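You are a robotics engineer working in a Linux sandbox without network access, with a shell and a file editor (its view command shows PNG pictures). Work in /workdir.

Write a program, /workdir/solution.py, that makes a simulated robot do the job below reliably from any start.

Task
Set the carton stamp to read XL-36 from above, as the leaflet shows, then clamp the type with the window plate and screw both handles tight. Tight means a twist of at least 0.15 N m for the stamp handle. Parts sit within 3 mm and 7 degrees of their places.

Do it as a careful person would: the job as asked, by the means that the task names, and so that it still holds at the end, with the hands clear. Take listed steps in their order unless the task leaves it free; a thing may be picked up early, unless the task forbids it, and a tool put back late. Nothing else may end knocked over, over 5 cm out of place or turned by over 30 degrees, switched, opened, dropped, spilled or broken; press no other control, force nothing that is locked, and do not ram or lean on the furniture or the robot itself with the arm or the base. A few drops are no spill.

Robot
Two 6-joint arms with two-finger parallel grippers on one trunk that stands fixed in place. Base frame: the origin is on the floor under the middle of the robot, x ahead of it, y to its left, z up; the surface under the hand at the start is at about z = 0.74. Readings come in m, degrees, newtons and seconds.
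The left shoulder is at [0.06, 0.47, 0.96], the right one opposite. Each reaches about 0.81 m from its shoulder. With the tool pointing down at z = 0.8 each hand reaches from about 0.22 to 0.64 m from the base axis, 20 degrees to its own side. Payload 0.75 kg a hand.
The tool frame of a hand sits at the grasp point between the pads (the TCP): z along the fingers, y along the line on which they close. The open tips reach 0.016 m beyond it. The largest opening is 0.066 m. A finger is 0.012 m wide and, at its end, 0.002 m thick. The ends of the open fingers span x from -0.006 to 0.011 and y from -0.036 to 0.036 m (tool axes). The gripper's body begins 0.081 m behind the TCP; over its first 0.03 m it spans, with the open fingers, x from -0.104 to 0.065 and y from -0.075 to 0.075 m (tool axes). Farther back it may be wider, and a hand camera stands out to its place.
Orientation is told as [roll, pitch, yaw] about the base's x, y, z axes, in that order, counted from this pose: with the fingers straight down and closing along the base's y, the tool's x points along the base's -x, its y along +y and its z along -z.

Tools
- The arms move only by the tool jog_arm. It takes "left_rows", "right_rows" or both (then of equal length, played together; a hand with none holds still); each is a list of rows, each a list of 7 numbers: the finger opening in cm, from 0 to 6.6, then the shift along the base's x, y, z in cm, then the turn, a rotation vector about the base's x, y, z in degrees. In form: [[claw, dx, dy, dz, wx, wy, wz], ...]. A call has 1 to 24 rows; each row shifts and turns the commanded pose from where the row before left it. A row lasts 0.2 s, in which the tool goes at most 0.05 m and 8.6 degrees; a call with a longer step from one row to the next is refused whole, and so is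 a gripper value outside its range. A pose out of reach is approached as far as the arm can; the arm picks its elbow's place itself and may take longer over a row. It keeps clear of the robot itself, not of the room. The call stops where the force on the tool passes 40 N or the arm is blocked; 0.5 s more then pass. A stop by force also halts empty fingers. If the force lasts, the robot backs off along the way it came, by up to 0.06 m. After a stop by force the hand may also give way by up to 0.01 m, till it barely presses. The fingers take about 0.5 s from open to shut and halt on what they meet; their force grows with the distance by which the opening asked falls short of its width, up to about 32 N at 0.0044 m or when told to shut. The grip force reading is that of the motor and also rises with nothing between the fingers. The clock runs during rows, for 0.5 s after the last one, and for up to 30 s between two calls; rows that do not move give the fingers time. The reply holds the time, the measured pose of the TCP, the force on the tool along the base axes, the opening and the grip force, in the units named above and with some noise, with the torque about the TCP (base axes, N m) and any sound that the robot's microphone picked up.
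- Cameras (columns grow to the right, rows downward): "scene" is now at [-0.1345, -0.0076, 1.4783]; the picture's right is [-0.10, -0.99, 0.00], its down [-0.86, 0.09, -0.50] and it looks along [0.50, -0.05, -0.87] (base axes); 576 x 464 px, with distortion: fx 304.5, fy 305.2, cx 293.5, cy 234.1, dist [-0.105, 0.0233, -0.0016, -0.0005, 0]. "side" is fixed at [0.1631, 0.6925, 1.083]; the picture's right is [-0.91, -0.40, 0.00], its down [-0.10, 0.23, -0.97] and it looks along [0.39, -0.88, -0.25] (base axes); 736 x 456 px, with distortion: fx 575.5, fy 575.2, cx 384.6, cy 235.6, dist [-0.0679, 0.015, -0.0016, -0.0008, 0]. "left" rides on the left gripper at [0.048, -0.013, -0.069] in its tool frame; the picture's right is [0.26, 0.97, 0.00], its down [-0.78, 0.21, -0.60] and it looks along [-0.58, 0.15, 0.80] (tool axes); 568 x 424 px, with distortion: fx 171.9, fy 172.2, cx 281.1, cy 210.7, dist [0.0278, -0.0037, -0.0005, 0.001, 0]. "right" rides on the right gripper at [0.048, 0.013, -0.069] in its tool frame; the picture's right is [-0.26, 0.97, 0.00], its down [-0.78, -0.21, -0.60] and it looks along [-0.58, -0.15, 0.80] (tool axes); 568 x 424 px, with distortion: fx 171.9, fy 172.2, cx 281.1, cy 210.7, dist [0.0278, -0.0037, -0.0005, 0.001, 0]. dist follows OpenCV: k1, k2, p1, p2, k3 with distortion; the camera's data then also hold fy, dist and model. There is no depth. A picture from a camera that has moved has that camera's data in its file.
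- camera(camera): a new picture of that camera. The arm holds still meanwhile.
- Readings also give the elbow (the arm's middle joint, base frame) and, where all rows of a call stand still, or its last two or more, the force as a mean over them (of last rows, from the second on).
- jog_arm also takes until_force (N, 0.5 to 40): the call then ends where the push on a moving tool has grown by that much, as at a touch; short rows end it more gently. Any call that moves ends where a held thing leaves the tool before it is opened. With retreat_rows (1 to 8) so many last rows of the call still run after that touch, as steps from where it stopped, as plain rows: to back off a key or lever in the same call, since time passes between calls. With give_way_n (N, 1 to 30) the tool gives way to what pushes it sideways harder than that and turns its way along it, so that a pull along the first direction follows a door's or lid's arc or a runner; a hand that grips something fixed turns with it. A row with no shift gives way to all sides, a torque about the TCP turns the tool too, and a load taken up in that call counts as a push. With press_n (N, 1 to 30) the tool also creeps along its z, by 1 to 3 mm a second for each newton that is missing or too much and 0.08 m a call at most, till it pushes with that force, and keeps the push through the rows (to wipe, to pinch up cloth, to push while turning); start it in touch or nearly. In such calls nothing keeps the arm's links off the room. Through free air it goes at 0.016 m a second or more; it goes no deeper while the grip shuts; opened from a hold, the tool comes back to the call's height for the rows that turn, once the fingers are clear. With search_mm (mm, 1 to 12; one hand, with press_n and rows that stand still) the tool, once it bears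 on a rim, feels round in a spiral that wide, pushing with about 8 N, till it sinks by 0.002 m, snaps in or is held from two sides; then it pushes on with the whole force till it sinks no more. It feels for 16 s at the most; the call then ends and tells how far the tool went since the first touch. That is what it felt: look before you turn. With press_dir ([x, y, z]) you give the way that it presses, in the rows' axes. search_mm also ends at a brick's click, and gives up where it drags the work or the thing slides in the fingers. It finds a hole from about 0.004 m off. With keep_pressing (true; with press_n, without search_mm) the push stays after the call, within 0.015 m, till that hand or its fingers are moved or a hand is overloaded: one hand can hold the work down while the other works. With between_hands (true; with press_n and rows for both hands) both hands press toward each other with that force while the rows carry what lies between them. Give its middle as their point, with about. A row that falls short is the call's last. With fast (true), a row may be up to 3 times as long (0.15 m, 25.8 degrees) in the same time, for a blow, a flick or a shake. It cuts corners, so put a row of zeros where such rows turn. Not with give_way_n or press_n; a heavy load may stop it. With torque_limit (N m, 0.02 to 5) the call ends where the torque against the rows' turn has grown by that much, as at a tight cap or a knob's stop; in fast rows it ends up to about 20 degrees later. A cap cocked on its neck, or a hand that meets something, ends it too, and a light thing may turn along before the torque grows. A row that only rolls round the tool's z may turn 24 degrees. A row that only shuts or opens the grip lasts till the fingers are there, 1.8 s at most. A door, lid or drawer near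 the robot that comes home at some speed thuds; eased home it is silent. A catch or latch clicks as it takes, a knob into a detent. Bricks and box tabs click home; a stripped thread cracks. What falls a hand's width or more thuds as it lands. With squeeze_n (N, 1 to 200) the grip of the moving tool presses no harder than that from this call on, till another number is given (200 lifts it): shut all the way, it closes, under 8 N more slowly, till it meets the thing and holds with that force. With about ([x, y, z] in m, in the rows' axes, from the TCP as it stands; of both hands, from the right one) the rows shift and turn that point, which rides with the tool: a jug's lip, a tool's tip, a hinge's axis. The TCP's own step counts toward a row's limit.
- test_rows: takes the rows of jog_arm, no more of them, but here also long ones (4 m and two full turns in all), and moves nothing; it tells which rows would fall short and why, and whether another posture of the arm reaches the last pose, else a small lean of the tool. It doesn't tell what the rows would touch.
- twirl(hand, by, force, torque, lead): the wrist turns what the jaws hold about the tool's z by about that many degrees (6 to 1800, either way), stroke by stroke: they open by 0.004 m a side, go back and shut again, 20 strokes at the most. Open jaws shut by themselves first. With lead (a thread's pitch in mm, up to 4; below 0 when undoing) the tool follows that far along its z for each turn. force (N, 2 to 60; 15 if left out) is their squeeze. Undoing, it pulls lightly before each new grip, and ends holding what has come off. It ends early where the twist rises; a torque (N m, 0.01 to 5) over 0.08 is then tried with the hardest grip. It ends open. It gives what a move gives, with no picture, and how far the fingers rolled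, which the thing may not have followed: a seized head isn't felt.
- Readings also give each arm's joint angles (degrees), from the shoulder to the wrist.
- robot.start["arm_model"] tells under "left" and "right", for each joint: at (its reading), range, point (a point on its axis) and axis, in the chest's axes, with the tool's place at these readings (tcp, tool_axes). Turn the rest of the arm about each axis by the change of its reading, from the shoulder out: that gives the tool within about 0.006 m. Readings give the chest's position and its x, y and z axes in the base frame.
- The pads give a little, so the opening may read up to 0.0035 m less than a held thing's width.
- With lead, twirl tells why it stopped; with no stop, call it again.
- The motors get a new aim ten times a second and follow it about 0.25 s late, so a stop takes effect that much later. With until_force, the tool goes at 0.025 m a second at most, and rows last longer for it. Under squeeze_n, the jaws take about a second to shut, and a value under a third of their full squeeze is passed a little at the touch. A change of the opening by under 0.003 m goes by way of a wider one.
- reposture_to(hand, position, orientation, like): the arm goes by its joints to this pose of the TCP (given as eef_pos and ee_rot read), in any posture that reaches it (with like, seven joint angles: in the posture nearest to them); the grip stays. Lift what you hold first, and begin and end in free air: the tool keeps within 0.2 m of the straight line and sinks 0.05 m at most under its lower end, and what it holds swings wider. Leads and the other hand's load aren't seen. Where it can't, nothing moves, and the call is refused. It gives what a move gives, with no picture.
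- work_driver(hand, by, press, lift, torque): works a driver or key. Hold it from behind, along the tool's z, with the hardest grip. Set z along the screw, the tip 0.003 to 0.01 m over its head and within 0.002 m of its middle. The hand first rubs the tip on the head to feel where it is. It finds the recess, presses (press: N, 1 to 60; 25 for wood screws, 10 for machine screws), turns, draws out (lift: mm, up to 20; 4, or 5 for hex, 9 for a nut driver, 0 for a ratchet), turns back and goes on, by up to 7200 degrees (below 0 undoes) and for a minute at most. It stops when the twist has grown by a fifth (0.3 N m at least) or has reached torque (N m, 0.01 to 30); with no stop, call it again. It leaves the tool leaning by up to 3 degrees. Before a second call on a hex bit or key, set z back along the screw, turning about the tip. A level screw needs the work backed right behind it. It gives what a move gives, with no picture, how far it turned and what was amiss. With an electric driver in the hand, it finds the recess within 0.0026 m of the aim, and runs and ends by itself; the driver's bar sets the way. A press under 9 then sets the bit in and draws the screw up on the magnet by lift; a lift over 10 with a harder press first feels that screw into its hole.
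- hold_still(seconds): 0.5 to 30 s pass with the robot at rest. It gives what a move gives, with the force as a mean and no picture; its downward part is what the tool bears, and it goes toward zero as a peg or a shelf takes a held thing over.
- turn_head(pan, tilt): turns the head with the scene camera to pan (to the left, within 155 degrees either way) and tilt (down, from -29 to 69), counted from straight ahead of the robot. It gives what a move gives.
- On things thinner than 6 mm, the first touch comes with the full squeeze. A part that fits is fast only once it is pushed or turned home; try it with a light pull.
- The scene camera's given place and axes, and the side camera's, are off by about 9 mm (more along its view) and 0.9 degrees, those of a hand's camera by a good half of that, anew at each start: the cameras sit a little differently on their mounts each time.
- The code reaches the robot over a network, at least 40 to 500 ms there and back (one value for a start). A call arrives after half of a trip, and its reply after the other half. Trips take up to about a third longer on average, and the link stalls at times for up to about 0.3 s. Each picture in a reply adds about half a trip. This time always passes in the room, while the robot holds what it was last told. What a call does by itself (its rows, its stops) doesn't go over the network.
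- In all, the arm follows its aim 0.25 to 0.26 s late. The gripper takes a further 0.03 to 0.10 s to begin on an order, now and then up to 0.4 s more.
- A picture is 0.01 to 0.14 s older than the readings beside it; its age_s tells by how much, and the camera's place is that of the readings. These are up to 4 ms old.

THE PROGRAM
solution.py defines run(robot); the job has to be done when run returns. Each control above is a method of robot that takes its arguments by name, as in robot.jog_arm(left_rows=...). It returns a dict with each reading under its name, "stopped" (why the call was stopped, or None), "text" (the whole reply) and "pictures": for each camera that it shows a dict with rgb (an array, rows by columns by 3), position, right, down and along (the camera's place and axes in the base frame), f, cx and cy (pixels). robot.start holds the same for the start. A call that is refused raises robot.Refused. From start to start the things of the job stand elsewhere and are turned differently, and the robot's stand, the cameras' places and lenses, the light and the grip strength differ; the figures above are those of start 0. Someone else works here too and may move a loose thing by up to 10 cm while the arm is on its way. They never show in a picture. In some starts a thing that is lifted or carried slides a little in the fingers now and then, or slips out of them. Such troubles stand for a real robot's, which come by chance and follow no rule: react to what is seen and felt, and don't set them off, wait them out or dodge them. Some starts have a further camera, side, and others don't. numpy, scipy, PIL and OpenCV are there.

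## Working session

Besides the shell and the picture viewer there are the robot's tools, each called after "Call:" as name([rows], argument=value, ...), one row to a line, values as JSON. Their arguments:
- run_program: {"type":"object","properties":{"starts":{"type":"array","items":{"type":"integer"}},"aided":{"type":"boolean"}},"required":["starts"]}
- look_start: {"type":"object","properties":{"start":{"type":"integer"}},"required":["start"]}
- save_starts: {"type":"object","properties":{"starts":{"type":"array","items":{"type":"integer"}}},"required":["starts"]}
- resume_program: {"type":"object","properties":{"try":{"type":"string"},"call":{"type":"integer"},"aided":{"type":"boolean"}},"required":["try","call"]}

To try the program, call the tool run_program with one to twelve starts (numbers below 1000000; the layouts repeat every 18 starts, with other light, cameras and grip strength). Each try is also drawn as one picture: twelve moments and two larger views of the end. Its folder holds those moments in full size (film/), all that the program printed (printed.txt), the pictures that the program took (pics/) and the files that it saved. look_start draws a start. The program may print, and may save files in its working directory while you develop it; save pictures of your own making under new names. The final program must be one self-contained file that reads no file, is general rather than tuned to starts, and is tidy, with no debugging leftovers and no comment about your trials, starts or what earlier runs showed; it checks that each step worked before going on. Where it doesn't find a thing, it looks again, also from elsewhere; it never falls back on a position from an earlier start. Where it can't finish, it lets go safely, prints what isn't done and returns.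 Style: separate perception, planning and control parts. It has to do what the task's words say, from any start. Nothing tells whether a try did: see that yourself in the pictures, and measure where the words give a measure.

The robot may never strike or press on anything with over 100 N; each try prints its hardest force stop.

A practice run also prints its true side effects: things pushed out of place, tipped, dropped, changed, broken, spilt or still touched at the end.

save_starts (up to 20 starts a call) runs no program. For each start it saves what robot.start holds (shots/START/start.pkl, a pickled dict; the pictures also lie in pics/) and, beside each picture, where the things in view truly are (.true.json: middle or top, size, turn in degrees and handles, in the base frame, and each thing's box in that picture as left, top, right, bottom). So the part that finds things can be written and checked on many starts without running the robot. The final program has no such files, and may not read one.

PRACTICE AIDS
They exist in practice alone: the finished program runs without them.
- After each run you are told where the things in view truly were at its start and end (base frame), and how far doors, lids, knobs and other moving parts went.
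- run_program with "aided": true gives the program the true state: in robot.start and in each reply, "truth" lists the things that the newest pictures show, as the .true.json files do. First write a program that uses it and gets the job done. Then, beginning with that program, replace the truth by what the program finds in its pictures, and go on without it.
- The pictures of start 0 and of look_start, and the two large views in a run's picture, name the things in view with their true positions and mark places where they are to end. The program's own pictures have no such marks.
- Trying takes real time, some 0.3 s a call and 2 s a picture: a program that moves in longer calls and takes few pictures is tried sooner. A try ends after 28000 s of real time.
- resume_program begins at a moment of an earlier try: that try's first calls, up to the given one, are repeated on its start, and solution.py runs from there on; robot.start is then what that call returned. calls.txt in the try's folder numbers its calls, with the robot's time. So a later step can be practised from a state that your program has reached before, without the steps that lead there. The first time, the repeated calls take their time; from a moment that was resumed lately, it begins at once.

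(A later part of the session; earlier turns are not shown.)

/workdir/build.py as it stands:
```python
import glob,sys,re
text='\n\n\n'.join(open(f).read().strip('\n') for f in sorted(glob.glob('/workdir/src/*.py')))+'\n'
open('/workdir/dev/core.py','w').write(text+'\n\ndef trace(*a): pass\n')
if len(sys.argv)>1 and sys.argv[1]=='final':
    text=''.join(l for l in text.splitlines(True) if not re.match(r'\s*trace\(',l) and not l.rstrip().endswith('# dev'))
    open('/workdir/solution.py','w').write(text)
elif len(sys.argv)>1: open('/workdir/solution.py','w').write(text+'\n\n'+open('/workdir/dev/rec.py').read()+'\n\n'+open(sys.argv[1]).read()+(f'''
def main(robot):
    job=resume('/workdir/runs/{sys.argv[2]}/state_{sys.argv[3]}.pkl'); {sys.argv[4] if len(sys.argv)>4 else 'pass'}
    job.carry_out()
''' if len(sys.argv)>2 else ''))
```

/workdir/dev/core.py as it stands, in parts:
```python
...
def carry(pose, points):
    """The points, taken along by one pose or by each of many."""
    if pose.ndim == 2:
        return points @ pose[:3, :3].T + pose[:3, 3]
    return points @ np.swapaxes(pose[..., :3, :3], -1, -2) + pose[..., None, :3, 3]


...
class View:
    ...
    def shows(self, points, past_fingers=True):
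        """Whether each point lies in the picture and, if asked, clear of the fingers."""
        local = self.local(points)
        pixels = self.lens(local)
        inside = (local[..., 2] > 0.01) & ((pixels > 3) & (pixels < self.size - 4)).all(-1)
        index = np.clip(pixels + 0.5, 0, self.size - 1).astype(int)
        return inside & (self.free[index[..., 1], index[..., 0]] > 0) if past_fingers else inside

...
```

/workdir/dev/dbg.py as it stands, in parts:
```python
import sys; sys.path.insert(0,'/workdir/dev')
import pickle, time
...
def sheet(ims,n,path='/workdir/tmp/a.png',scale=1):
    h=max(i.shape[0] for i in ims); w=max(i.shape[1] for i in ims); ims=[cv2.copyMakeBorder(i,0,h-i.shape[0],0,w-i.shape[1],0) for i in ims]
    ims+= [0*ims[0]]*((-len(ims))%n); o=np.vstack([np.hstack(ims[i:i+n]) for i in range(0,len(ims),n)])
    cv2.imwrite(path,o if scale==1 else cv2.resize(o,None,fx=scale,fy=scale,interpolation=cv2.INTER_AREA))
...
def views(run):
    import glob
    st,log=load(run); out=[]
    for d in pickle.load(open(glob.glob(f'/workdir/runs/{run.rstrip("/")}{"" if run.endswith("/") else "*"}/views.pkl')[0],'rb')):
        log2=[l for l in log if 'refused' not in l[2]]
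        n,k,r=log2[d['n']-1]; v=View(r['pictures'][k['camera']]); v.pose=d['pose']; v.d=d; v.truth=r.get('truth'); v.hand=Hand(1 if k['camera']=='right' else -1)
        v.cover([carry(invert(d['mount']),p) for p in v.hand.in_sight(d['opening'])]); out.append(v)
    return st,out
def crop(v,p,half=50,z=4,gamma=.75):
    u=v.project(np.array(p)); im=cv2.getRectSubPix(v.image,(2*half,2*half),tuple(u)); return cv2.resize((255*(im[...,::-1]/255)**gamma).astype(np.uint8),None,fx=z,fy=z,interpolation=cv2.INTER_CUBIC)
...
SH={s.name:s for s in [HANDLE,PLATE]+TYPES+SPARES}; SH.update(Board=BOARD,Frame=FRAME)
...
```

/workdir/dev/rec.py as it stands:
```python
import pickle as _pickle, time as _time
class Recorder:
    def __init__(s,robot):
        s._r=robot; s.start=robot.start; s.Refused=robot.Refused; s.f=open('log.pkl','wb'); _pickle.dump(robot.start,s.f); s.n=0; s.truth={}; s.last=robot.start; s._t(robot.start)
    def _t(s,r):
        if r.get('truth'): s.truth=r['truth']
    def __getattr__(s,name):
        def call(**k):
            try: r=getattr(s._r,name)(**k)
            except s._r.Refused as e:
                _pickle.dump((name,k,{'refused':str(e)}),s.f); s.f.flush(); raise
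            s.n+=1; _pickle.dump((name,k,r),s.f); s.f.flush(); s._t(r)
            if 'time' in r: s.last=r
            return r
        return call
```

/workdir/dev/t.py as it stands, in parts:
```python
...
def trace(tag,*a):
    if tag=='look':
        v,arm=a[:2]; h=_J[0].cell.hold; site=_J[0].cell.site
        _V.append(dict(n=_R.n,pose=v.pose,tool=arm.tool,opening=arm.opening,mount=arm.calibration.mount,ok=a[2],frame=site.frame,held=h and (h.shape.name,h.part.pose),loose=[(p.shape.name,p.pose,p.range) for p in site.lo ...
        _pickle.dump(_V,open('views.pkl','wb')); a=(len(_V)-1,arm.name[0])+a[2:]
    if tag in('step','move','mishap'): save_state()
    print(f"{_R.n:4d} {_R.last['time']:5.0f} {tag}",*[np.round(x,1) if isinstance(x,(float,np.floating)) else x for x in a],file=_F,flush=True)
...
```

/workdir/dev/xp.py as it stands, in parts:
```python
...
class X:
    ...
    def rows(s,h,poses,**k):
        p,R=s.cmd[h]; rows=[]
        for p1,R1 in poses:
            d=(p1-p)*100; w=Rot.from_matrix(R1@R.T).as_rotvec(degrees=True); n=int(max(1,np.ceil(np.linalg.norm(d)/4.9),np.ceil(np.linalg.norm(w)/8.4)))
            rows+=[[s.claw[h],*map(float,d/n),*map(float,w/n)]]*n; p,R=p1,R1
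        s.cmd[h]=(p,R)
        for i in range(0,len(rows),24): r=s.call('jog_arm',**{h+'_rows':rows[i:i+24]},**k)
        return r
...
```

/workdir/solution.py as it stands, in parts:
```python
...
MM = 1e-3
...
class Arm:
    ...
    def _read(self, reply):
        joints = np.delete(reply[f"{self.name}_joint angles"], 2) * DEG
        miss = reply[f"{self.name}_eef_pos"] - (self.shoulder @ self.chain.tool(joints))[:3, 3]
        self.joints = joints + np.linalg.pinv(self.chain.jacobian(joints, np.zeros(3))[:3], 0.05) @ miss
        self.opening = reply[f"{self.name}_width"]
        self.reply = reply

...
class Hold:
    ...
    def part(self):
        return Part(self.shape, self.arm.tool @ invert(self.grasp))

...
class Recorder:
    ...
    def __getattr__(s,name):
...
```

```bash
cd /workdir && cat > dev/inj.py <<'E'
# dev only: emulates a part leaving the fingers, to practise the recovery
_G=None; _PLAN={}; _SEEN={}
def _jog(s,**k):
    global _G
    call=Recorder.__getattr__(s,'jog_arm')
    if _G is None:
        _G=np.random.default_rng(int(np.asarray(s.start['pictures']['scene']['rgb']).sum()))
        for name in INJECT(_G): _PLAN[name]=int(_G.choice([0,1,1,1,2]))
        trace('inject plan',_PLAN)
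    h=_J[0].cell.hold
    key=next(x for x in k if x.endswith('_rows')); rows=k[key]
    if h is None or h.shape.name not in _PLAN or len(rows)<5: return call(**k)
    _PLAN[h.shape.name]-=1
    if _PLAN[h.shape.name]>=0: return call(**k)
    del _PLAN[h.shape.name]
    cut=int(_G.integers(2,len(rows)-1)); r=call(**{key:rows[:cut]})
    call(**{key:[[min(100*h.arm.opening+1.6,6.6),0,0,0,0,0,0]]*3})
    r=dict(call(**{key:[[0,0,0,0,0,0,0]]})); r['stopped']='(emulated slip)'
    h.arm._read(r); trace('INJECTED',h.shape.name,h.part.centre/MM)
    return r
Recorder.jog_arm=_jog
def INJECT(g): return [str(g.choice(['X','L','-','3','6'])),str(g.choice(['plate','plate','handle']))]
E
cat dev/t.py dev/inj.py > tmp/tail.py && python build.py tmp/tail.py && python -c "import ast;ast.parse(open('solution.py').read())"
```

```text
(no output)
```

Call:
run_program(starts=[300,301,302,303,304,305,306,307], aided=true)

```text
start 300: the program ran to its end; ended at 1373 s after 585 calls; force stops 0; side effects: none; picture: runs/030_start300/film.png
truly, at the start (base frame, m): letter x type middle [0.365, -0.121, 0.756], turned 148.0 degrees; letter l type middle [0.449, -0.04, 0.767], turned 103.0 degrees; dash type middle [0.555, -0.14, 0.767], turned -139.0 degrees; figure three type middle [0.383, 0.061, 0.767], turned 178.0 degrees; figure six type middle [0.442, 0.249, 0.756], turned 93.0 degrees; window plate middle [0.64, -0.09, 0.763], turned -90.0 degrees; stamp handle middle [0.425, 0.01, 0.775], turned 78.0 degrees; stamp handle middle [0.582, -0.383, 0.755], turned 28.0 degrees; figure two type middle [0.455, 0.12, 0.767], turned -90.0 degrees; figure four type middle [0.535, 0.12, 0.767], turned -90.0 degrees; stamp frame middle [0.52, -0.02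, 0.775], turned -90.0 degrees; stamp board middle [0.54, -0.02, 0.75], turned -90.0 degrees
truly, at the end (base frame, m): letter x type middle [0.522, 0.016, 0.767], turned 90.0 degrees; letter l type middle [0.522, -0.004, 0.767], turned -90.0 degrees; dash type middle [0.521, -0.019, 0.767], turned -90.0 degrees; figure three type middle [0.521, -0.035, 0.767], turned -90.0 degrees; figure six type middle [0.521, -0.055, 0.767], turned -90.0 degrees; window plate middle [0.522, -0.02, 0.785], turned -90.0 degrees; stamp handle middle [0.522, 0.05, 0.812], turned 62.0 degrees; stamp handle middle [0.521, -0.09, 0.812], turned 105.0 degrees; figure two type middle [0.456, 0.12, 0.767], turned -90.0 degrees
calls 585 sim 1373.2 real 1648 mishaps ['mishap the left arm stopped: (emulated slip)', 'mishap the right arm stopped: (emulated slip)', 'mishap the handle is not in its place']

start 301: the program ran to its end; ended at 642 s after 280 calls; force stops 0; side effects: none; picture: runs/030_start301/film.png
truly, at the start (base frame, m): letter x type middle [0.35, -0.172, 0.754], turned 114.0 degrees; letter l type middle [0.42, 0.205, 0.756], turned 28.0 degrees; dash type middle [0.577, -0.309, 0.767], turned 59.0 degrees; figure three type middle [0.363, 0.135, 0.756], turned -105.0 degrees; figure six type middle [0.389, 0.076, 0.767], turned -55.0 degrees; window plate middle [0.64, -0.14, 0.763], turned -90.0 degrees; stamp handle middle [0.424, -0.026, 0.775], turned -14.0 degrees; stamp handle middle [0.44, -0.163, 0.775], turned -72.0 degrees; figure two type middle [0.455, 0.07, 0.767], turned -90.0 degrees; figure four type middle [0.535, 0.07, 0.767], turned -90.0 degrees; stamp frame middle [0.52, -0.07, 0.775], turned -90.0 degrees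; stamp board middle [0.54, -0.07, 0.75], turned -90.0 degrees; letter m type middle [0.615, 0.07, 0.767], turned -90.0 degrees
truly, at the end (base frame, m): letter x type middle [0.52, -0.034, 0.767], turned 90.0 degrees; letter l type middle [0.52, -0.054, 0.767], turned -90.0 degrees; dash type middle [0.52, -0.069, 0.767], turned 90.0 degrees; figure three type middle [0.52, -0.085, 0.767], turned -90.0 degrees; figure six type middle [0.396, 0.071, 0.767], turned 147.0 degrees; window plate middle [0.64, -0.14, 0.763], turned -90.0 degrees; stamp handle middle [0.459, -0.09, 0.766], turned -116.0 degrees; stamp handle middle [0.44, -0.163, 0.775], turned -72.0 degrees
Stopped because the 6 is not to be found. Not done: setting the type 6; laying the window plate; fitting the left handle; fitting the right handle; screwing the left handle down; screwing the right handle down; screwing the right handle snug; screwing the left handle snug; screwing the left handle tight; screwing the right handle tight; setting the stamp back where it stood.
calls 280 sim 641.5 real 641 mishaps ['mishap the right arm stopped: (emulated slip)']

start 302: the program ran to its end; ended at 1058 s after 468 calls; force stops 0; side effects: none; picture: runs/030_start302/film.png
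truly, at the start (base frame, m): letter x type middle [0.516, -0.313, 0.756], turned 91.0 degrees; letter l type middle [0.608, 0.059, 0.767], turned -92.0 degrees; dash type middle [0.415, -0.059, 0.767], turned -126.0 degrees; figure three type middle [0.359, 0.103, 0.756], turned -86.0 degrees; figure six type middle [0.462, 0.255, 0.754], turned 172.0 degrees; window plate middle [0.64, -0.09, 0.763], turned -90.0 degrees; stamp handle middle [0.461, 0.05, 0.775], turned -87.0 degrees; stamp handle middle [0.39, -0.293, 0.764], turned 124.0 degrees; figure two type middle [0.455, 0.12, 0.767], turned -90.0 degrees; figure four type middle [0.535, 0.12, 0.767], turned -90.0 degrees; stamp frame middle [0.52, -0.02, 0.775], turned -90.0 degrees; stamp board middle [0.54, -0.02, 0.75], turned -90.0 degrees; letter m type middle [0.615, 0.12, 0.767], turned -90.0 degrees
truly, at the end (base frame, m): letter x type middle [0.342, -0.051, 0.761], turned 30.0 degrees; letter l type middle [0.36, -0.041, 0.763], turned 30.0 degrees; dash type middle [0.373, -0.032, 0.766], turned 30.0 degrees; figure three type middle [0.388, -0.024, 0.768], turned 29.0 degrees; figure six type middle [0.405, -0.014, 0.768], turned 29.0 degrees; window plate middle [0.371, -0.033, 0.784], turned 30.0 degrees; stamp handle middle [0.308, -0.068, 0.81], turned -94.0 degrees; stamp handle middle [0.52, 0.049, 0.775], turned 150.0 degrees; figure two type middle [0.455, 0.12, 0.767], turned -90.0 degrees
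Stopped because the handle is not to be found. Not done: fitting the left handle; fitting the right handle; screwing the left handle down; screwing the right handle down; screwing the right handle snug; screwing the left handle snug; screwing the left handle tight; screwing the right handle tight; setting the stamp back where it stood.
calls 468 sim 1058.3 real 1026 mishaps ['mishap the right arm stopped: (emulated slip)', 'mishap the left arm stopped: (emulated slip)', 'mishap the handle sits badly in the fingers', 'mishap the handle is not on its stud', 'mishap the handle is not in its place']

start 303: the program ran to its end; ended at 652 s after 205 calls; force stops 0; side effects: none; picture: runs/030_start303/film.png
truly, at the start (base frame, m): letter x type middle [0.517, -0.262, 0.767], turned 116.0 degrees; letter l type middle [0.684, 0.25, 0.756], turned 6.0 degrees; dash type middle [0.476, -0.312, 0.756], turned -111.0 degrees; figure three type middle [0.58, -0.034, 0.767], turned 168.0 degrees; figure six type middle [0.486, 0.214, 0.767], turned -161.0 degrees; window plate middle [0.64, -0.09, 0.763], turned -90.0 degrees; stamp handle middle [0.262, -0.113, 0.755], turned 86.0 degrees; stamp handle middle [0.383, -0.23, 0.775], turned -33.0 degrees; figure two type middle [0.455, 0.12, 0.767], turned -90.0 degrees; figure four type middle [0.535, 0.12, 0.767], turned -90.0 degrees; stamp frame middle [0.52, -0.02, 0.775], turned -90.0 degrees; stamp board middle [0.54, -0.02, 0.75], turned -90.0 degrees; letter m type middle [0.615, 0.12, 0.767], turned -90.0 degrees
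truly, at the end (base frame, m): letter x type middle [0.52, 0.016, 0.767], turned 90.0 degrees; letter l type middle [0.581, 0.203, 0.767], turned -119.0 degrees; dash type middle [0.476, -0.312, 0.756], turned -111.0 degrees; figure three type middle [0.58, -0.034, 0.767], turned 168.0 degrees; figure six type middle [0.486, 0.214, 0.767], turned -161.0 degrees; window plate middle [0.64, -0.09, 0.763], turned -90.0 degrees; stamp handle middle [0.262, -0.113, 0.755], turned 86.0 degrees; stamp handle middle [0.383, -0.23, 0.775], turned -33.0 degrees; figure two type middle [0.455, 0.12, 0.767], turned -90.0 degrees
Stopped because the L is not to be found. Not done: setting the type L; setting the type -; setting the type 3; setting the type 6; laying the window plate; fitting the left handle; fitting the right handle; screwing the left handle down; screwing the right handle down; screwing the right handle snug; screwing the left handle snug; screwing the left handle tight; screwing the right handle tight; setting the stamp back where it stood.
calls 205 sim 651.8 real 808 mishaps ['mishap the left arm stopped: (emulated slip)']

start 304: the program ran to its end; ended at 1786 s after 907 calls; force stops 0; side effects: none; picture: runs/030_start304/film.png
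truly, at the start (base frame, m): letter x type middle [0.419, -0.081, 0.767], turned 77.0 degrees; letter l type middle [0.588, 0.06, 0.767], turned -114.0 degrees; dash type middle [0.575, -0.276, 0.756], turned 68.0 degrees; figure three type middle [0.56, 0.278, 0.756], turned 178.0 degrees; figure six type middle [0.424, 0.24, 0.756], turned 93.0 degrees; window plate middle [0.64, -0.09, 0.763], turned -90.0 degrees; stamp handle middle [0.418, -0.029, 0.775], turned 139.0 degrees; stamp handle middle [0.519, -0.32, 0.764], turned -166.0 degrees; figure two type middle [0.455, 0.12, 0.767], turned -90.0 degrees; stamp frame middle [0.52, -0.02, 0.775], turned -90.0 degrees; figure four type middle [0.535, 0.12, 0.767], turned -90.0 degrees; stamp board middle [0.54, -0.02, 0.75], turned -90.0 degrees
truly, at the end (base frame, m): letter x type middle [0.519, 0.014, 0.767], turned 90.0 degrees; letter l type middle [0.519, -0.006, 0.767], turned -90.0 degrees; dash type middle [0.519, -0.022, 0.767], turned 90.0 degrees; figure three type middle [0.519, -0.038, 0.767], turned -90.0 degrees; figure six type middle [0.519, -0.057, 0.767], turned -90.0 degrees; window plate middle [0.519, -0.022, 0.785], turned -90.0 degrees; stamp handle middle [0.518, 0.048, 0.812], turned -119.0 degrees; stamp handle middle [0.519, -0.092, 0.812], turned 89.0 degrees; figure two type middle [0.456, 0.119, 0.767], turned -90.0 degrees
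calls 907 sim 1786.2 real 2368 mishaps ['mishap the right arm stopped: (emulated slip)', 'mishap the left arm stopped: (emulated slip)']

start 305: the program ran to its end; ended at 1537 s after 799 calls; force stops 0; side effects: none; picture: runs/030_start305/film.png
truly, at the start (base frame, m): letter x type middle [0.469, -0.238, 0.767], turned -105.0 degrees; letter l type middle [0.386, 0.153, 0.767], turned -34.0 degrees; dash type middle [0.406, -0.207, 0.767], turned 70.0 degrees; figure three type middle [0.488, 0.21, 0.756], turned -58.0 degrees; figure six type middle [0.718, 0.203, 0.754], turned 129.0 degrees; window plate middle [0.64, -0.14, 0.763], turned -90.0 degrees; stamp handle middle [0.361, -0.037, 0.764], turned -124.0 degrees; stamp handle middle [0.547, -0.371, 0.764], turned -100.0 degrees; figure two type middle [0.455, 0.07, 0.767], turned -90.0 degrees; figure four type middle [0.535, 0.07, 0.767], turned -90.0 degrees; stamp frame middle [0.52, -0.07, 0.775], turned -90.0 degrees; stamp board middle [0.54, -0.07, 0.75], turned -90.0 degrees; letter m type middle [0.615, 0.07, 0.767], turned -90.0 degrees
truly, at the end (base frame, m): letter x type middle [0.522, -0.032, 0.767], turned 90.0 degrees; letter l type middle [0.521, -0.052, 0.767], turned -90.0 degrees; dash type middle [0.521, -0.068, 0.767], turned -90.0 degrees; figure three type middle [0.521, -0.084, 0.767], turned -90.0 degrees; figure six type middle [0.521, -0.103, 0.767], turned -90.0 degrees; window plate middle [0.522, -0.068, 0.785], turned -90.0 degrees; stamp handle middle [0.52, -0.138, 0.812], turned 22.0 degrees; stamp handle middle [0.522, 0.002, 0.812], turned -112.0 degrees
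calls 799 sim 1537.0 real 2042 mishaps ['mishap the left arm stopped: (emulated slip)', 'mishap the right arm stopped: (emulated slip)', 'mishap a handle is not between the fingers']

start 306: the program ran to its end; ended at 1793 s after 926 calls; force stops 0; side effects: none; picture: runs/030_start306/film.png
truly, at the start (base frame, m): letter x type middle [0.446, 0.059, 0.767], turned 155.0 degrees; letter l type middle [0.637, 0.067, 0.767], turned -38.0 degrees; dash type middle [0.459, -0.103, 0.767], turned 97.0 degrees; figure three type middle [0.389, 0.217, 0.767], turned 41.0 degrees; figure six type middle [0.519, 0.259, 0.756], turned 48.0 degrees; window plate middle [0.64, -0.09, 0.763], turned -90.0 degrees; stamp handle middle [0.525, -0.284, 0.764], turned -86.0 degrees; stamp handle middle [0.493, -0.22, 0.775], turned 104.0 degrees; figure two type middle [0.455, 0.12, 0.767], turned -90.0 degrees; stamp frame middle [0.52, -0.02, 0.775], turned -90.0 degrees; stamp board middle [0.54, -0.02, 0.75], turned -90.0 degrees; figure four type middle [0.535, 0.12, 0.767], turned -90.0 degrees
truly, at the end (base frame, m): letter x type middle [0.522, 0.014, 0.767], turned 89.0 degrees; letter l type middle [0.522, -0.006, 0.767], turned -91.0 degrees; dash type middle [0.522, -0.021, 0.767], turned 89.0 degrees; figure three type middle [0.521, -0.037, 0.767], turned -91.0 degrees; figure six type middle [0.521, -0.057, 0.767], turned -91.0 degrees; window plate middle [0.522, -0.022, 0.785], turned -91.0 degrees; stamp handle middle [0.522, 0.048, 0.812], turned 17.0 degrees; stamp handle middle [0.52, -0.092, 0.812], turned -47.0 degrees; figure two type middle [0.456, 0.119, 0.767], turned -90.0 degrees
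calls 926 sim 1793.1 real 2352 mishaps ['mishap the left arm stopped: (emulated slip)', 'mishap the right arm stopped: (emulated slip)', 'mishap the plate is not in its place', 'mishap the plate is not in its place', 'mishap the handle is not in its place']

start 307: the program ran to its end; ended at 1690 s after 876 calls; force stops 0; side effects: none; picture: runs/030_start307/film.png
truly, at the start (base frame, m): letter x type middle [0.4, -0.032, 0.767], turned 131.0 degrees; letter l type middle [0.647, 0.207, 0.756], turned -127.0 degrees; dash type middle [0.389, -0.121, 0.767], turned -47.0 degrees; figure three type middle [0.46, 0.225, 0.756], turned -32.0 degrees; figure six type middle [0.409, 0.173, 0.767], turned 100.0 degrees; window plate middle [0.64, -0.14, 0.763], turned -90.0 degrees; stamp handle middle [0.577, -0.222, 0.775], turned 111.0 degrees; stamp handle middle [0.292, -0.239, 0.755], turned -16.0 degrees; figure two type middle [0.455, 0.07, 0.767], turned -90.0 degrees; figure four type middle [0.535, 0.07, 0.767], turned -90.0 degrees; stamp frame middle [0.52, -0.07, 0.775], turned -90.0 degrees; stamp board middle [0.54, -0.07, 0.75], turned -90.0 degrees; letter m type middle [0.615, 0.07, 0.767], turned -90.0 degrees
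truly, at the end (base frame, m): letter x type middle [0.521, -0.034, 0.767], turned 89.0 degrees; letter l type middle [0.52, -0.054, 0.767], turned -91.0 degrees; dash type middle [0.52, -0.069, 0.767], turned -91.0 degrees; figure three type middle [0.52, -0.085, 0.767], turned -91.0 degrees; figure six type middle [0.52, -0.105, 0.767], turned -91.0 degrees; window plate middle [0.521, -0.071, 0.785], turned -90.0 degrees; stamp handle middle [0.521, 0.0, 0.812], turned 17.0 degrees; stamp handle middle [0.519, -0.14, 0.812], turned 48.0 degrees
calls 876 sim 1690.1 real 2292 mishaps ['mishap something keeps the fingers from the L', 'mishap the left arm stopped: (emulated slip)', 'mishap the right arm stopped: (emulated slip)']
```

```bash
cd /workdir; grep -v " look \| held \| frame " runs/030_start301/trace.txt | tail -22 | cut -c1-170; echo; grep -v " look \| held \| frame " runs/030_start303/trace.txt | tail -14 | cut -c1-170; echo; grep -n "" runs/030_start302/trace.txt | sed -n '/laying the window/,$p' | cut -d: -f2- | grep -v " look " | cut -c1-150 | head -120
```

```text
 110   223 at grasp [ 0.6 -0.3  1.   0.1  0.  -0.1]
 111   224 gripped 30.7 32.0
 117   235 aligned [ 0.4 -0.3  0.  -0.1  0.  -0.1]
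 118   237 lowered [ 0.4  0.1 -4.4  0.2 -0.1  0.2]
 119   237 foot -4.6
 121   241 slid [ 0.9  0.3  1.7 -0.2 -0.   0. ]
 124   245 seated - 0.98/36 [ 0.2 -1.  -0.1 -0.  -0.   0.1]
 124   245 step setting the type 3
 124   245 move 3 right True [-157.   205.5    4.8] True [  0.  -15.4   0. ]
 129   257 at grasp [-0.7  0.3  0.1  0.1  0.1  0.1]
 130   258 gripped 30.7 32.0
 138   272 aligned [-0.7 -0.3 -1.8 -0.4  0.6  0.3]
 139   274 lowered [ 0.2  1.4 -4.8  0.1 -0.1 -0.1]
 140   274 foot -4.6
 142   279 slid [ 0.3  0.1  0.1 -0.3  0.1 -0.1]
 145   282 seated 3 0.88/98 [ 0.2  0.6 -0.3 -0.4  0.3  0.1]
 145   282 step setting the type 6
 145   282 move 6 right False [-130.8  146.    15.5] True [-70. -15.   0.]
 150   295 at grasp [-0.9  0.3  0.4 -0.1  0.3  0.1]
 151   296 gripped 19.6 20.3
 155   307 INJECTED 6 [-95.8  73.2  83.8]
 155   307 mishap the right arm stopped: (emulated slip)

  37    82 aligned [ 0.4 -0.5 -1.2  0.3 -0.2  0.2]
  38    84 lowered [ 1.9  1.5  1.1  0.4 -0.4 -0. ]
  39    84 foot 1.1
  43    90 aligned [ 0.1 -0.8 -1.5  0.  -0.8 -0.7]
  44    92 lowered [ 0.2  1.9 -3.5  0.1 -0.   0.3]
  45    92 foot -3.7
  47    96 slid [ 0.4 -0.6  0.3 -0.3  0.3  0. ]
  50   100 seated X 0.97/84 [ 0.1 -0.4 -0.2 -0.4  0.1  0.1]
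  50   100 step setting the type L
  53   108 move L left False [164.1 269.9   4.8] True [-70.  75.   0.]
  59   124 at grasp [-1.3  0.3 -0.4  0.1  0.3  0.1]
  60   126 gripped 30.9 32.0
  64   136 INJECTED L [ 64.6 171.6  84.6]
  64   136 mishap the left arm stopped: (emulated slip)

 216   470 step laying the window plate
 218   472 move plate right True [120.  -70.3  12.7] True [-0.1  0.1 35. ]
 225   497 at grasp [ 0.1  0.   1.4 -0.1 -0.2  0. ]
 226   499 gripped 36.7 37.8
 229   504 held plate 0.94/259 0.94/259 [0.1 0.2 0.3 0.2 0.3 0.2] False
 231   506 held plate 0.96/267 0.96/267 [0.2 0.3 0.2 0.1 0.1 0.2] False
 232   508 aligned [ 0.2 -0.1  1.6  0.4 -0.1  0. ]
 233   510 lowered [ 1.3  0.7 -0.9  0.1 -0.3 -0. ]
 234   510 held plate 0.96/268 0.96/268 [0.1 0.3 0.2 0.2 0.3 0.2] False
 234   510 foot -0.5
 236   514 aligned [ 0.3  0.3 -0.  -0.   0.4  0. ]
 237   516 lowered [-0.4 -0.6 -3.5 -0.1 -0.1 -0.1]
 238   516 held plate 0.97/271 0.97/271 [0.3 0.3 0.1 0.1 0.3 0.1] False
 238   516 foot -3.4
 239   519 plate down [ 0.1 -1.2  3.8 -0.   0.2 -0.2]
 242   522 seated plate 0.97/245 [-0.4 -0.8  0.7  0.1 -0.2 -0. ]
 242   522 step fitting the left handle
 244   525 move handle left True [-59.1  69.9  24.6] True [-0.1 70.1 43. ]
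 250   541 at grasp [ 0.8 -0.2  0.8 -0.1 -0.4 -0.1]
 251   542 gripped 30.0 32.0
 254   548 held handle 0.83/36 0.83/36 [-0.1  0.6 -0.3  0.3 -0.5 -0.1] False
 257   553 INJECTED handle [ 1.6 71.2 92.9]
 257   553 mishap the left arm stopped: (emulated slip)
 262   561 move handle right True [-130.5 -273.3   13.6] True [-0.1 70.1 43. ]
 265   570 frame 0.23/7 0.42/11 [-2.5 -1.6 -7.1]
 267   575 move handle right True [-130.1 -273.3   13.6] True [-0.1 70.1 43. ]
 273   590 at grasp [-1.3 -0.3 -0.5  0.2  0.1 -0. ]
 274   590 gripped 30.0 32.0
 277   597 held handle 0.46/17 0.46/17 [ 0.3 -0.7 -0.4  1.   0.7 -0.7] False
 277   597 mishap the handle sits badly in the fingers
 280   603 frame 0.24/5 0.46/9 [-1.5  0.1 -6.2]
 280   603 held handle 0.63/24 0.98/38 [ 0.7  0.4 -0.7  0.6 11.4 -0.7] True
 282   610 frame 0.11/3 0.56/14 [ 0.5 -2.6 -4.2]
 282   610 held handle 1.00/39 1.00/39 [-0.3 -0.3  0.8 -0.1 -0.4  0. ] False
 284   620 set down [ 2.   2.7  0.8  0.5 -0.5 -0. ]
 288   628 move handle left True [-181.6   31.2   13.5] True [-0.1 70.1 43. ]
 292   641 frame 0.51/19 0.74/28 [-0.1  0.6 -2.4]
 295   651 at grasp [-0.3 -0.4 -0.3 -0.6  0.6  0.3]
 296   652 gripped 30.5 32.0
 299   660 frame 0.00/0 0.46/13 [-8.6  0.2 -0.8]
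 299   660 held handle 0.88/36 0.88/36 [-0.6  0.7 -0.2  0.2 -0.7 -0.1] False
 301   662 frame 0.00/0 0.71/10 [-40.8 -22.7  -0. ]
 301   662 held handle 0.88/34 0.88/34 [-1.   0.5 -0.1 -0.2  0.4  0.1] False
 305   668 aligned [-0.7 -0.4 -1.3  0.1  1.4  1.2]
 306   670 lowered [ 0.5  2.5 -7.6  0.   0.   0.3]
 307   670 frame 0.02/1 0.60/24 [-3.2  0.2 -0.6]
 307   670 held handle 0.87/34 0.87/34 [-0.8  0.6 -0.3 -0.1  0.1  0.1] False
 307   670 foot -7.7
 308   673 handle down [ 0.4  2.6 -5.4  0.4  0.   0.3]
 308   673 mishap the handle is not on its stud
 311   680 frame 0.21/12 0.53/35 [  0.9 -41.9  -2.5]
 311   680 held handle 1.00/39 1.00/39 [-0.6  0.6 -0.1 -0.2 -0.3  0.1] False
 313   690 set down [ 0.3 -1.2  0.3 -0.4 -0.1 -0.1]
 317   697 frame 0.00/0 0.92/32 [-6.  -0.1 -2.3]
 317   697 move handle left True [-183.4   75.4   13.5] True [-0.1 70.1 43. ]
 320   706 frame 0.23/9 0.66/21 [10.4  0.   1. ]
 322   712 at grasp [-0.3  0.3 -0.2  0.1  0.  -0. ]
 323   713 gripped 30.5 32.0
 326   718 frame 0.03/1 0.47/13 [-9.3  0.1 -0.8]
 326   718 held handle 0.96/40 0.96/40 [-0.2  0.6  0.3 -0.  -0.3  0. ] False
 328   721 frame 0.02/1 0.61/23 [-6.2 -0.  -0.7]
 328   721 held handle 0.93/39 0.93/39 [-0.2  0.6 -0.  -0.1 -0.1  0. ] False
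 330   725 aligned [ 0.4 -0.3 -1.4 -0.  -0.1  0.1]
 331   727 lowered [ 0.6 -1.7 -4.1 -0.3 -0.1 -0.1]
 332   727 frame 0.00/0 0.62/24 [-5.5  0.2 -0.6]
 332   727 held handle 0.93/38 0.93/38 [-0.2  0.6  0.  -0.1 -0.1  0. ] False
 332   727 foot -4.6
 333   730 handle down [ 0.9 -1.6 -1.8 -0.3 -0.2 -0. ]
 337   734 frame 0.02/1 0.60/22 [-6.1  0.1 -0.7]
 337   734 seated handle 0.18/10 [-0.6  0.2 -0.3  0.2  0.3  0. ]
 339   738 frame 0.07/5 0.44/22 [ 3.6 -0.4 -1. ]
 339   738 seated handle 0.26/12 [ 0.1 -2.3  0.   0.1  0.   0. ]
 339   738 mishap the handle is not in its place
 343   745 frame 0.00/0 0.81/42 [-3.   0.  -1.1]
 343   745 move handle left False [-92.4  43.3  16.1] False [-184.   30.  -11.]
 345   752 frame 0.26/9 0.36/15 [-7.6  0.8 -1.2]
 348   762 at grasp [-0.4  0.2 -0.4 -0.1  0.2  0.1]
 349   764 gripped 30.2 32.0
 352   771 held handle 0.84/26 0.84/26 [-1.7  0.5 -0.3 -0.  -0.  -0.1] False
 354   779 set down [-22.5 -20.4  14.2  -2.1  -2.6  -5.4]
 360   790 frame 0.16/4 0.38/11 [-2.5  0.  -0. ]
 362   795 frame 0.04/1 0.35/14 [-9.2  0.1 -1.3]
 364   803 frame 0.08/4 0.17/9 [ 8.  -0.2  0. ]
 366   809 frame 0.00/0 0.11/6 [169.9 199.6  48.4]
 369   816 frame 0.00/0 0.26/13 [ 7.8 -0.1 -0.6]
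 378   832 frame 0.12/6 0.22/11 [ 20.4 138.5  51.2]
 384   844 frame 0.12/4 0.55/19 [-7.2  0.9 -2.3]
 386   849 frame 0.07/2 0.20/6 [-1.3  0.6  0.9]
 388   859 frame 0.26/7 0.61/19 [-8.3  0.2 -1.1]
 390   868 frame 0.00/0 0.23/8 [-129.9   -9.1   76.2]
 392   875 frame 0.19/10 0.58/34 [-7.5  0.2 -1.1]
 397   889 frame 0.17/11 0.62/41 [ 8.6  1.  -3.3]
 412   916 frame 0.37/12 0.66/22 [167.2  -5.6 -12.5]
 414   922 frame 0.11/6 0.41/27 [-139.4   -2.   -77.7]
 419   941 frame 0.01/1 0.22/16 [ 7.  -0.7 -0.7]
 421   950 frame 0.00/0 0.00/0 [ 2.9 -0.  -0. ]
 433   976 frame 0.21/4 0.53/11 [ 5.3  0.2 -0.1]
 439   988 frame 0.08/2 0.57/12 [ 5.5 -0.1 -1.6]
 444  1002 frame 0.00/0 0.75/54 [-138.6   -8.4  -59.5]
 446  1009 frame 0.05/2 0.25/19 [-127.1   69.9   35.5]
 450  1021 frame 0.10/2 0.46/14 [-6.8 -0.2 -0.4]
 452  1026 frame 0.08/1 0.46/6 [-69.   69.4  23.4]
 465  1050 frame 0.04/1 0.71/20 [ 5.2  0.2 -0. ]
```

View /workdir/runs/030_start302/film.png

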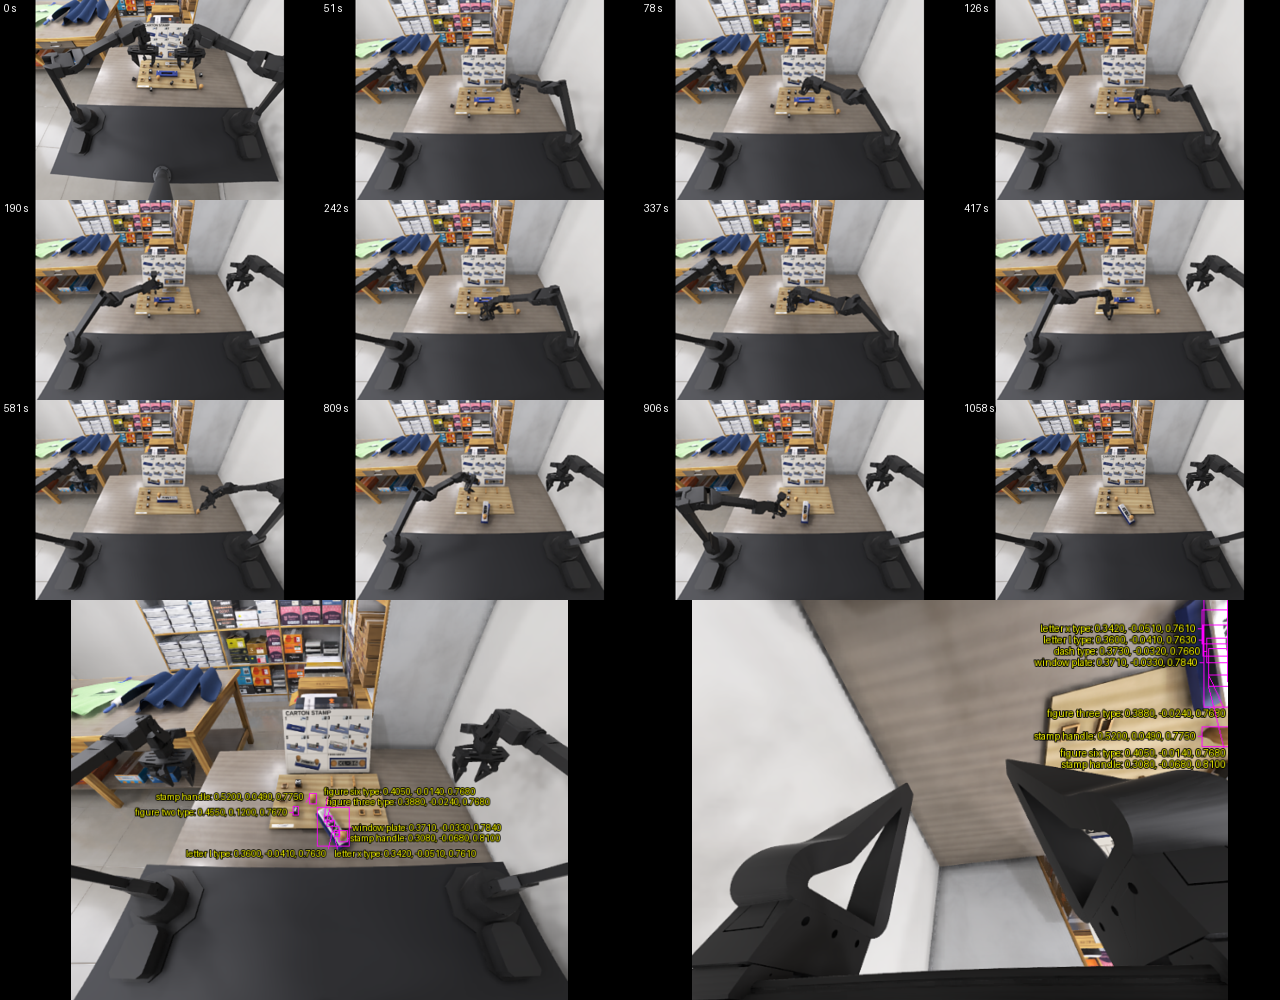

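```bash
cd /workdir && cat > tmp/n1.py <<'E'
import sys; sys.path.insert(0,'/workdir/dev')
from dbg import *
run=sys.argv[1]; n0=int(sys.argv[2]); P=np.array(eval(sys.argv[3]))*MM
V=views(run+'/')[1]; ims=[]
for i,v in enumerate(V):
    if v.d['n']>n0 and v.shows(P[None])[0] and np.linalg.norm(v.eye-P)<.26 and len(ims)<12:
        im=crop(v,P,40,4); cv2.putText(im,f"{i} n{v.d['n']} d{np.linalg.norm(v.eye-P)*1e3:.0f}",(5,18),0,.6,(0,255,255),2); ims.append(im)
        print(i,[(a,np.round(carry(p,SH[a].centre)/MM).tolist(),round(p[2,2],2)) for a,p,_ in v.d['loose'] if np.linalg.norm(carry(p,SH[a].centre)-P)<.04])
sheet(ims,4,sys.argv[4])
E
python tmp/n1.py 030_start303 64 "(61,223,16)" tmp/a.png; python tmp/n1.py 030_start301 155 "(-124,141,16)" tmp/b.png
```

```text
10 []
12 []
21 []
24 [('6', [52.0, 216.0, 16.0], np.float64(1.0))]
26 [('L', [58.0, 223.0, 9.0], np.float64(0.0))]
27 []
28 [('-', [57.0, 221.0, 16.0], np.float64(-1.0))]
30 []
37 []
39 [('L', [57.0, 217.0, 9.0], np.float64(-0.0))]
41 []
43 []
34 []
38 [('6', [-124.0, 143.0, 16.0], np.float64(-1.0))]
42 []
45 []
46 [('6', [-121.0, 132.0, 16.0], np.float64(-1.0))]
47 []
48 []
49 [('2', [-129.0, 135.0, 16.0], np.float64(1.0))]
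55 []
59 [('handle', [-89.0, 138.0, 16.0], np.float64(0.0)), ('6', [-126.0, 138.0, 10.0], np.float64(-0.0))]
67 []
71 []
```

View /workdir/tmp/a.png

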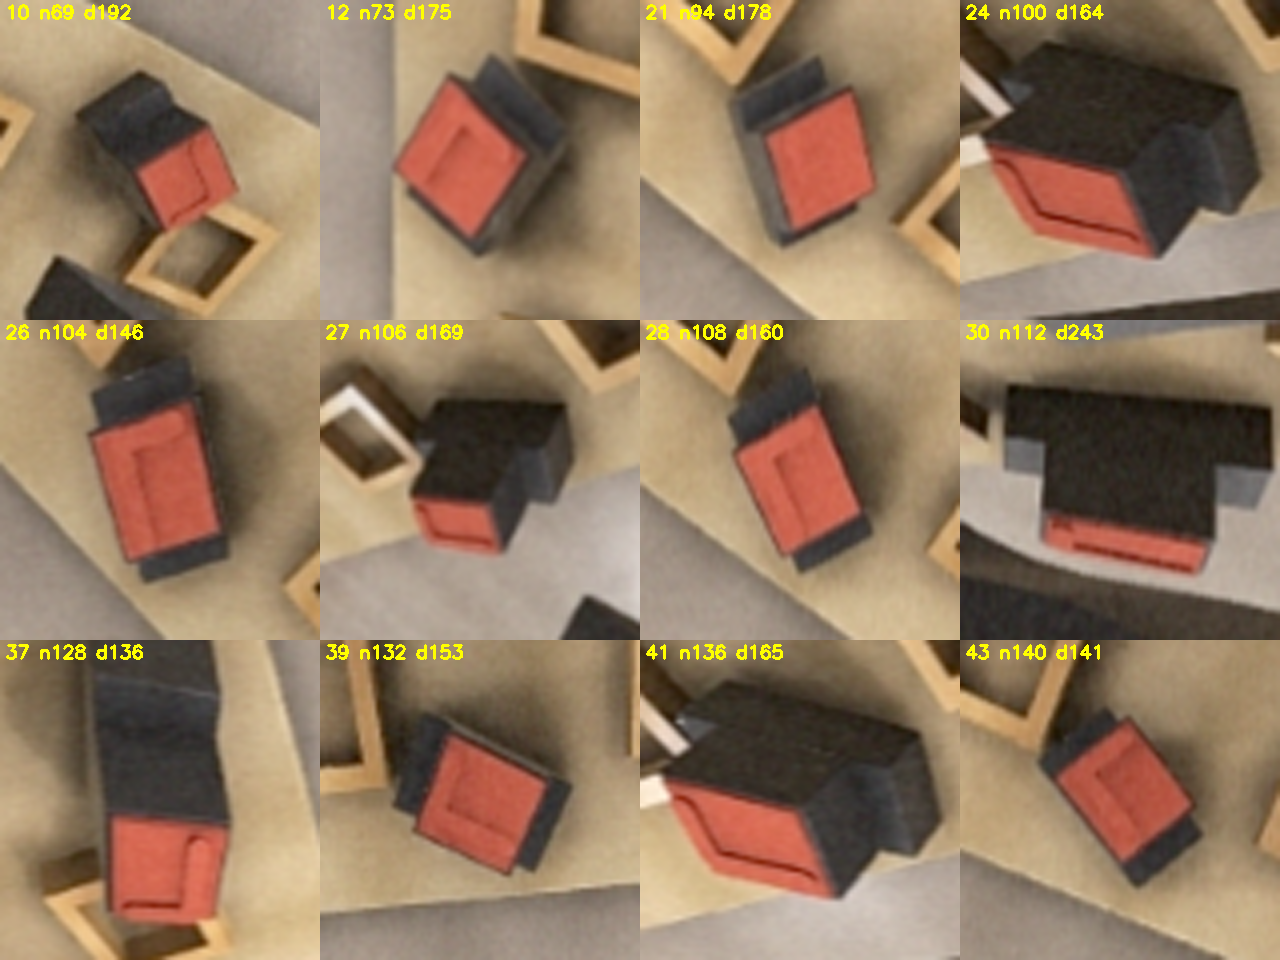

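View /workdir/tmp/b.png

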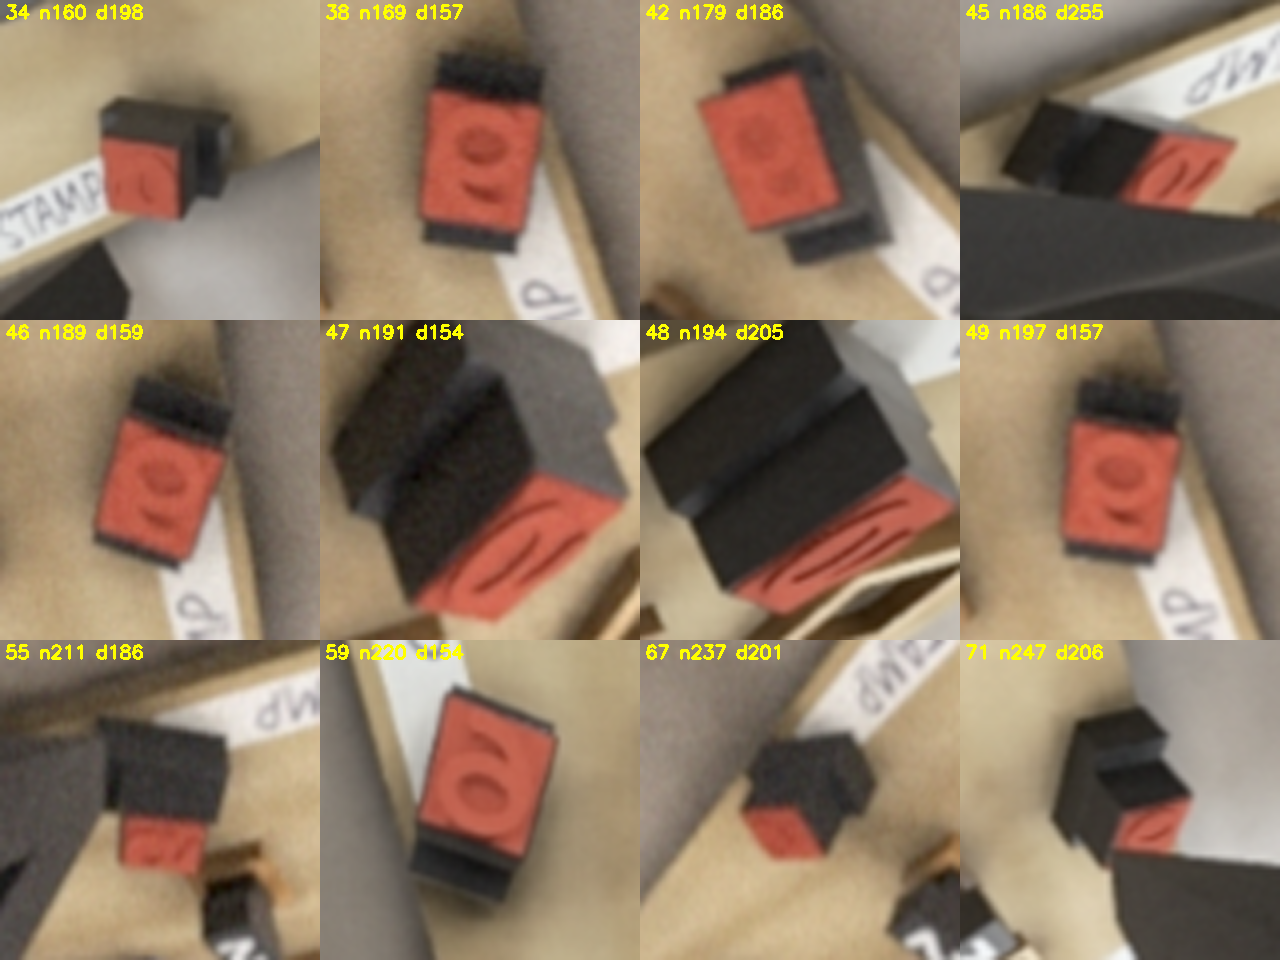

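```bash
cd /workdir && for s in 300 305 306 307; do echo "== $s"; grep -v " look \| turn \| drag " runs/030_start$s/trace.txt | grep -B9 -A4 "mishap \(the [a-zA-Z]* is\|a handle\|something\)" | cut -c1-130; done
```

```text
== 300
 248   520 foot -1.3
 252   527 aligned [ 0.1  0.5  0.   0.2 -0.9  0.1]
 253   530 lowered [ 2.   1.9 -3.5 -0.2 -0.1  0.2]
 254   530 frame 0.48/12 0.64/16 [-0.4 -0.8 -0.4]
 254   530 held handle 0.98/49 0.98/49 [ 0.9 -0.1  0.2 -0.4  1.5  0.2] False
 254   530 foot -2.9
 255   533 handle down [ 2.   2.8 -0.6  0.1 -0.2  0.5]
 259   538 seated handle 0.93/67 [ 0.3  2.9  0.  -0.2 -0.3 -0. ]
 261   543 seated handle 0.80/39 [ 0.   2.5  0.2 -0.  -0.  -0. ]
 261   543 mishap the handle is not in its place
 263   546 step fitting the right handle
 266   554 move handle right False [  62.3 -362.8    4.4] False [-70. -60.   0.]
 270   564 at grasp [ 1.  -0.2  0.4  0.  -0.2 -0.1]
 271   565 gripped 30.4 32.0
== 305
 563  1158 step screwing the left handle snug
 568  1170 frame 0.66/72 0.87/97 [-1.7 -0.3 -1.2]
 582  1194 frame 0.83/89 0.91/97 [ 0.1 -0.  -0.1]
 594  1216 frame 0.66/74 0.89/100 [ 0.1 -0.2 -0.2]
 601  1227 step screwing the left handle tight
 605  1237 frame 0.71/63 0.82/74 [-0.2  0.7 -0.1]
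 623  1267 frame 0.64/37 0.94/53 [-0.1  0.8  0.1]
 634  1285 step screwing the right handle tight
 637  1292 frame 0.65/131 0.73/147 [-0.5 -0.5 -0.5]
 651  1316 mishap a handle is not between the fingers
 654  1319 frame 0.12/5 0.74/30 [ 4.2 -0.4 -1.6]
 654  1319 seated handle 0.20/10 [-0.3 -2.6  0.1  0.1 -0.1 -0. ]
 656  1321 frame 0.31/31 0.88/84 [-0.7 -5.9 -1.6]
 656  1321 seated handle 0.83/40 [-0.  -0.2  0.8  0.1 -0.  -0. ]
== 306
 251   472 foot 0.9
 254   477 aligned [ 0.4 -0.   1.4  0.3 -0.9 -0. ]
 255   479 lowered [-1.3  2.8 -3.3  0.1  0.3  0.2]
 256   479 frame 0.00/0 1.00/25 [-0.9 -0.  -0.1]
 256   479 held plate 0.94/397 0.94/397 [ 0.6  0.2 -0.2  0.  -0.9  0.3] False
 256   479 foot -3.3
 257   481 plate down [-0.4  2.7  5.4  0.3 -0.1  0.2]
 260   484 seated plate 0.87/367 [-0.3  2.8  0.1  0.1 -0.3  0.2]
 262   487 seated plate 0.84/300 [-0.6  3.1  0.4  0.1  0.8  0.2]
 262   487 mishap the plate is not in its place
 264   490 move plate right True [-1.4 -0.8 34.9] True [-0.8 -3.9 35. ]
 269   508 frame 0.87/54 0.97/60 [0.2 1.1 0.3]
 269   508 move plate right True [-1.5 -1.  34.4] False [-0.8 -3.9 35. ]
 273   523 at grasp [-0.3 -0.6  0.8 -0.2 -0.1  0.1]
--
 289   545 foot -1.7
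 294   553 aligned [ 0.1 -0.2  0.7  0.1 -1.3  0.2]
 295   555 lowered [-0.8  1.8 -5.5  0.2  0.6 -0. ]
 296   555 held plate 0.95/66 0.95/66 [-0.3  0.2  0.  -0.2  0.6  0.3] False
 296   555 foot -5.6
 297   557 plate down [-0.9  2.6  3.7  0.3 -0.   0.1]
 300   560 seated plate 0.93/268 [-0.6  3.   0.   0.  -0.1  0. ]
 302   565 frame 0.87/54 0.97/60 [0.2 1.1 0.3]
 302   565 seated plate 0.93/446 [-0.7  2.8 -0.   0.2  0.3  0.1]
 302   565 mishap the plate is not in its place
 304   568 step fitting the left handle
 308   573 move handle right True [   5.  -264.3   13.7] True [-0.8 66.1 43. ]
 313   586 at grasp [ 0.1  0.3  0.1  0.2 -0.1 -0.2]
 314   587 gripped 30.4 32.0
--
 324   603 foot -0.5
 331   614 aligned [-0.1 -0.   1.3  0.4 -0.4 -0.1]
 332   617 lowered [-0.8  4.2 -6.5  0.2 -0.2  0.2]
 333   617 frame 0.00/0 1.00/25 [-0.   3.2  0.7]
 333   617 held handle 0.96/42 0.96/42 [-0.6  0.1  0.2  0.3  0.1 -0.2] False
 333   617 foot -6.6
 334   620 handle down [-0.3  4.7 -0.2  0.9 -0.8  0.4]
 338   624 seated handle 0.91/59 [-0.7  3.9 -0.2 -0.  -0.   0.1]
 340   629 seated handle 0.79/67 [-0.9  3.3  0.5 -0.4  0.1  0.1]
 340   629 mishap the handle is not in its place
 342   632 move handle left True [-1.7 69.4 68. ] True [-0.8 66.1 43. ]
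 345   639 frame 0.34/23 1.00/68 [-0.2  2.8  0.6]
 348   645 at grasp [-0.  -0.   0.5  0.3  0.4 -0.2]
 349   646 gripped 30.1 32.0
== 307
  34    70 aligned [ 0.6  0.6  0.2  0.1 -0.1  0.4]
  35    73 lowered [ 0.4 -0.1 -4.8  0.1  0.   0.2]
  36    73 held X 0.99/98 0.99/98 [-0.  -0.3  1.1  0.2  0.3 -0.2] False
  36    73 foot -4.5
  38    77 slid [ 0.5 -0.1  1.6  0.1  0.2 -0.1]
  41    81 seated X 0.98/79 [ 0.  -0.8 -0.4 -1.1 -0.   0.2]
  41    81 step setting the type L
  46    94 move L left False [126.8 276.4   4.9] True [-70.  75.   0.]
  53   110 at grasp [ 1.9 -0.4  4.2 -0.1 -0.2 -0.3]
  53   110 mishap something keeps the fingers from the L
  55   113 move L left False [127.  276.5   4.8] True [-70.  75.   0.]
  58   120 frame 0.83/59 0.99/69 [-0.4 -1.3 -0.1]
  62   129 at grasp [-1.4  0.3 -0.7  0.2  0.8 -0.4]
  63   130 gripped 17.3 18.0
```

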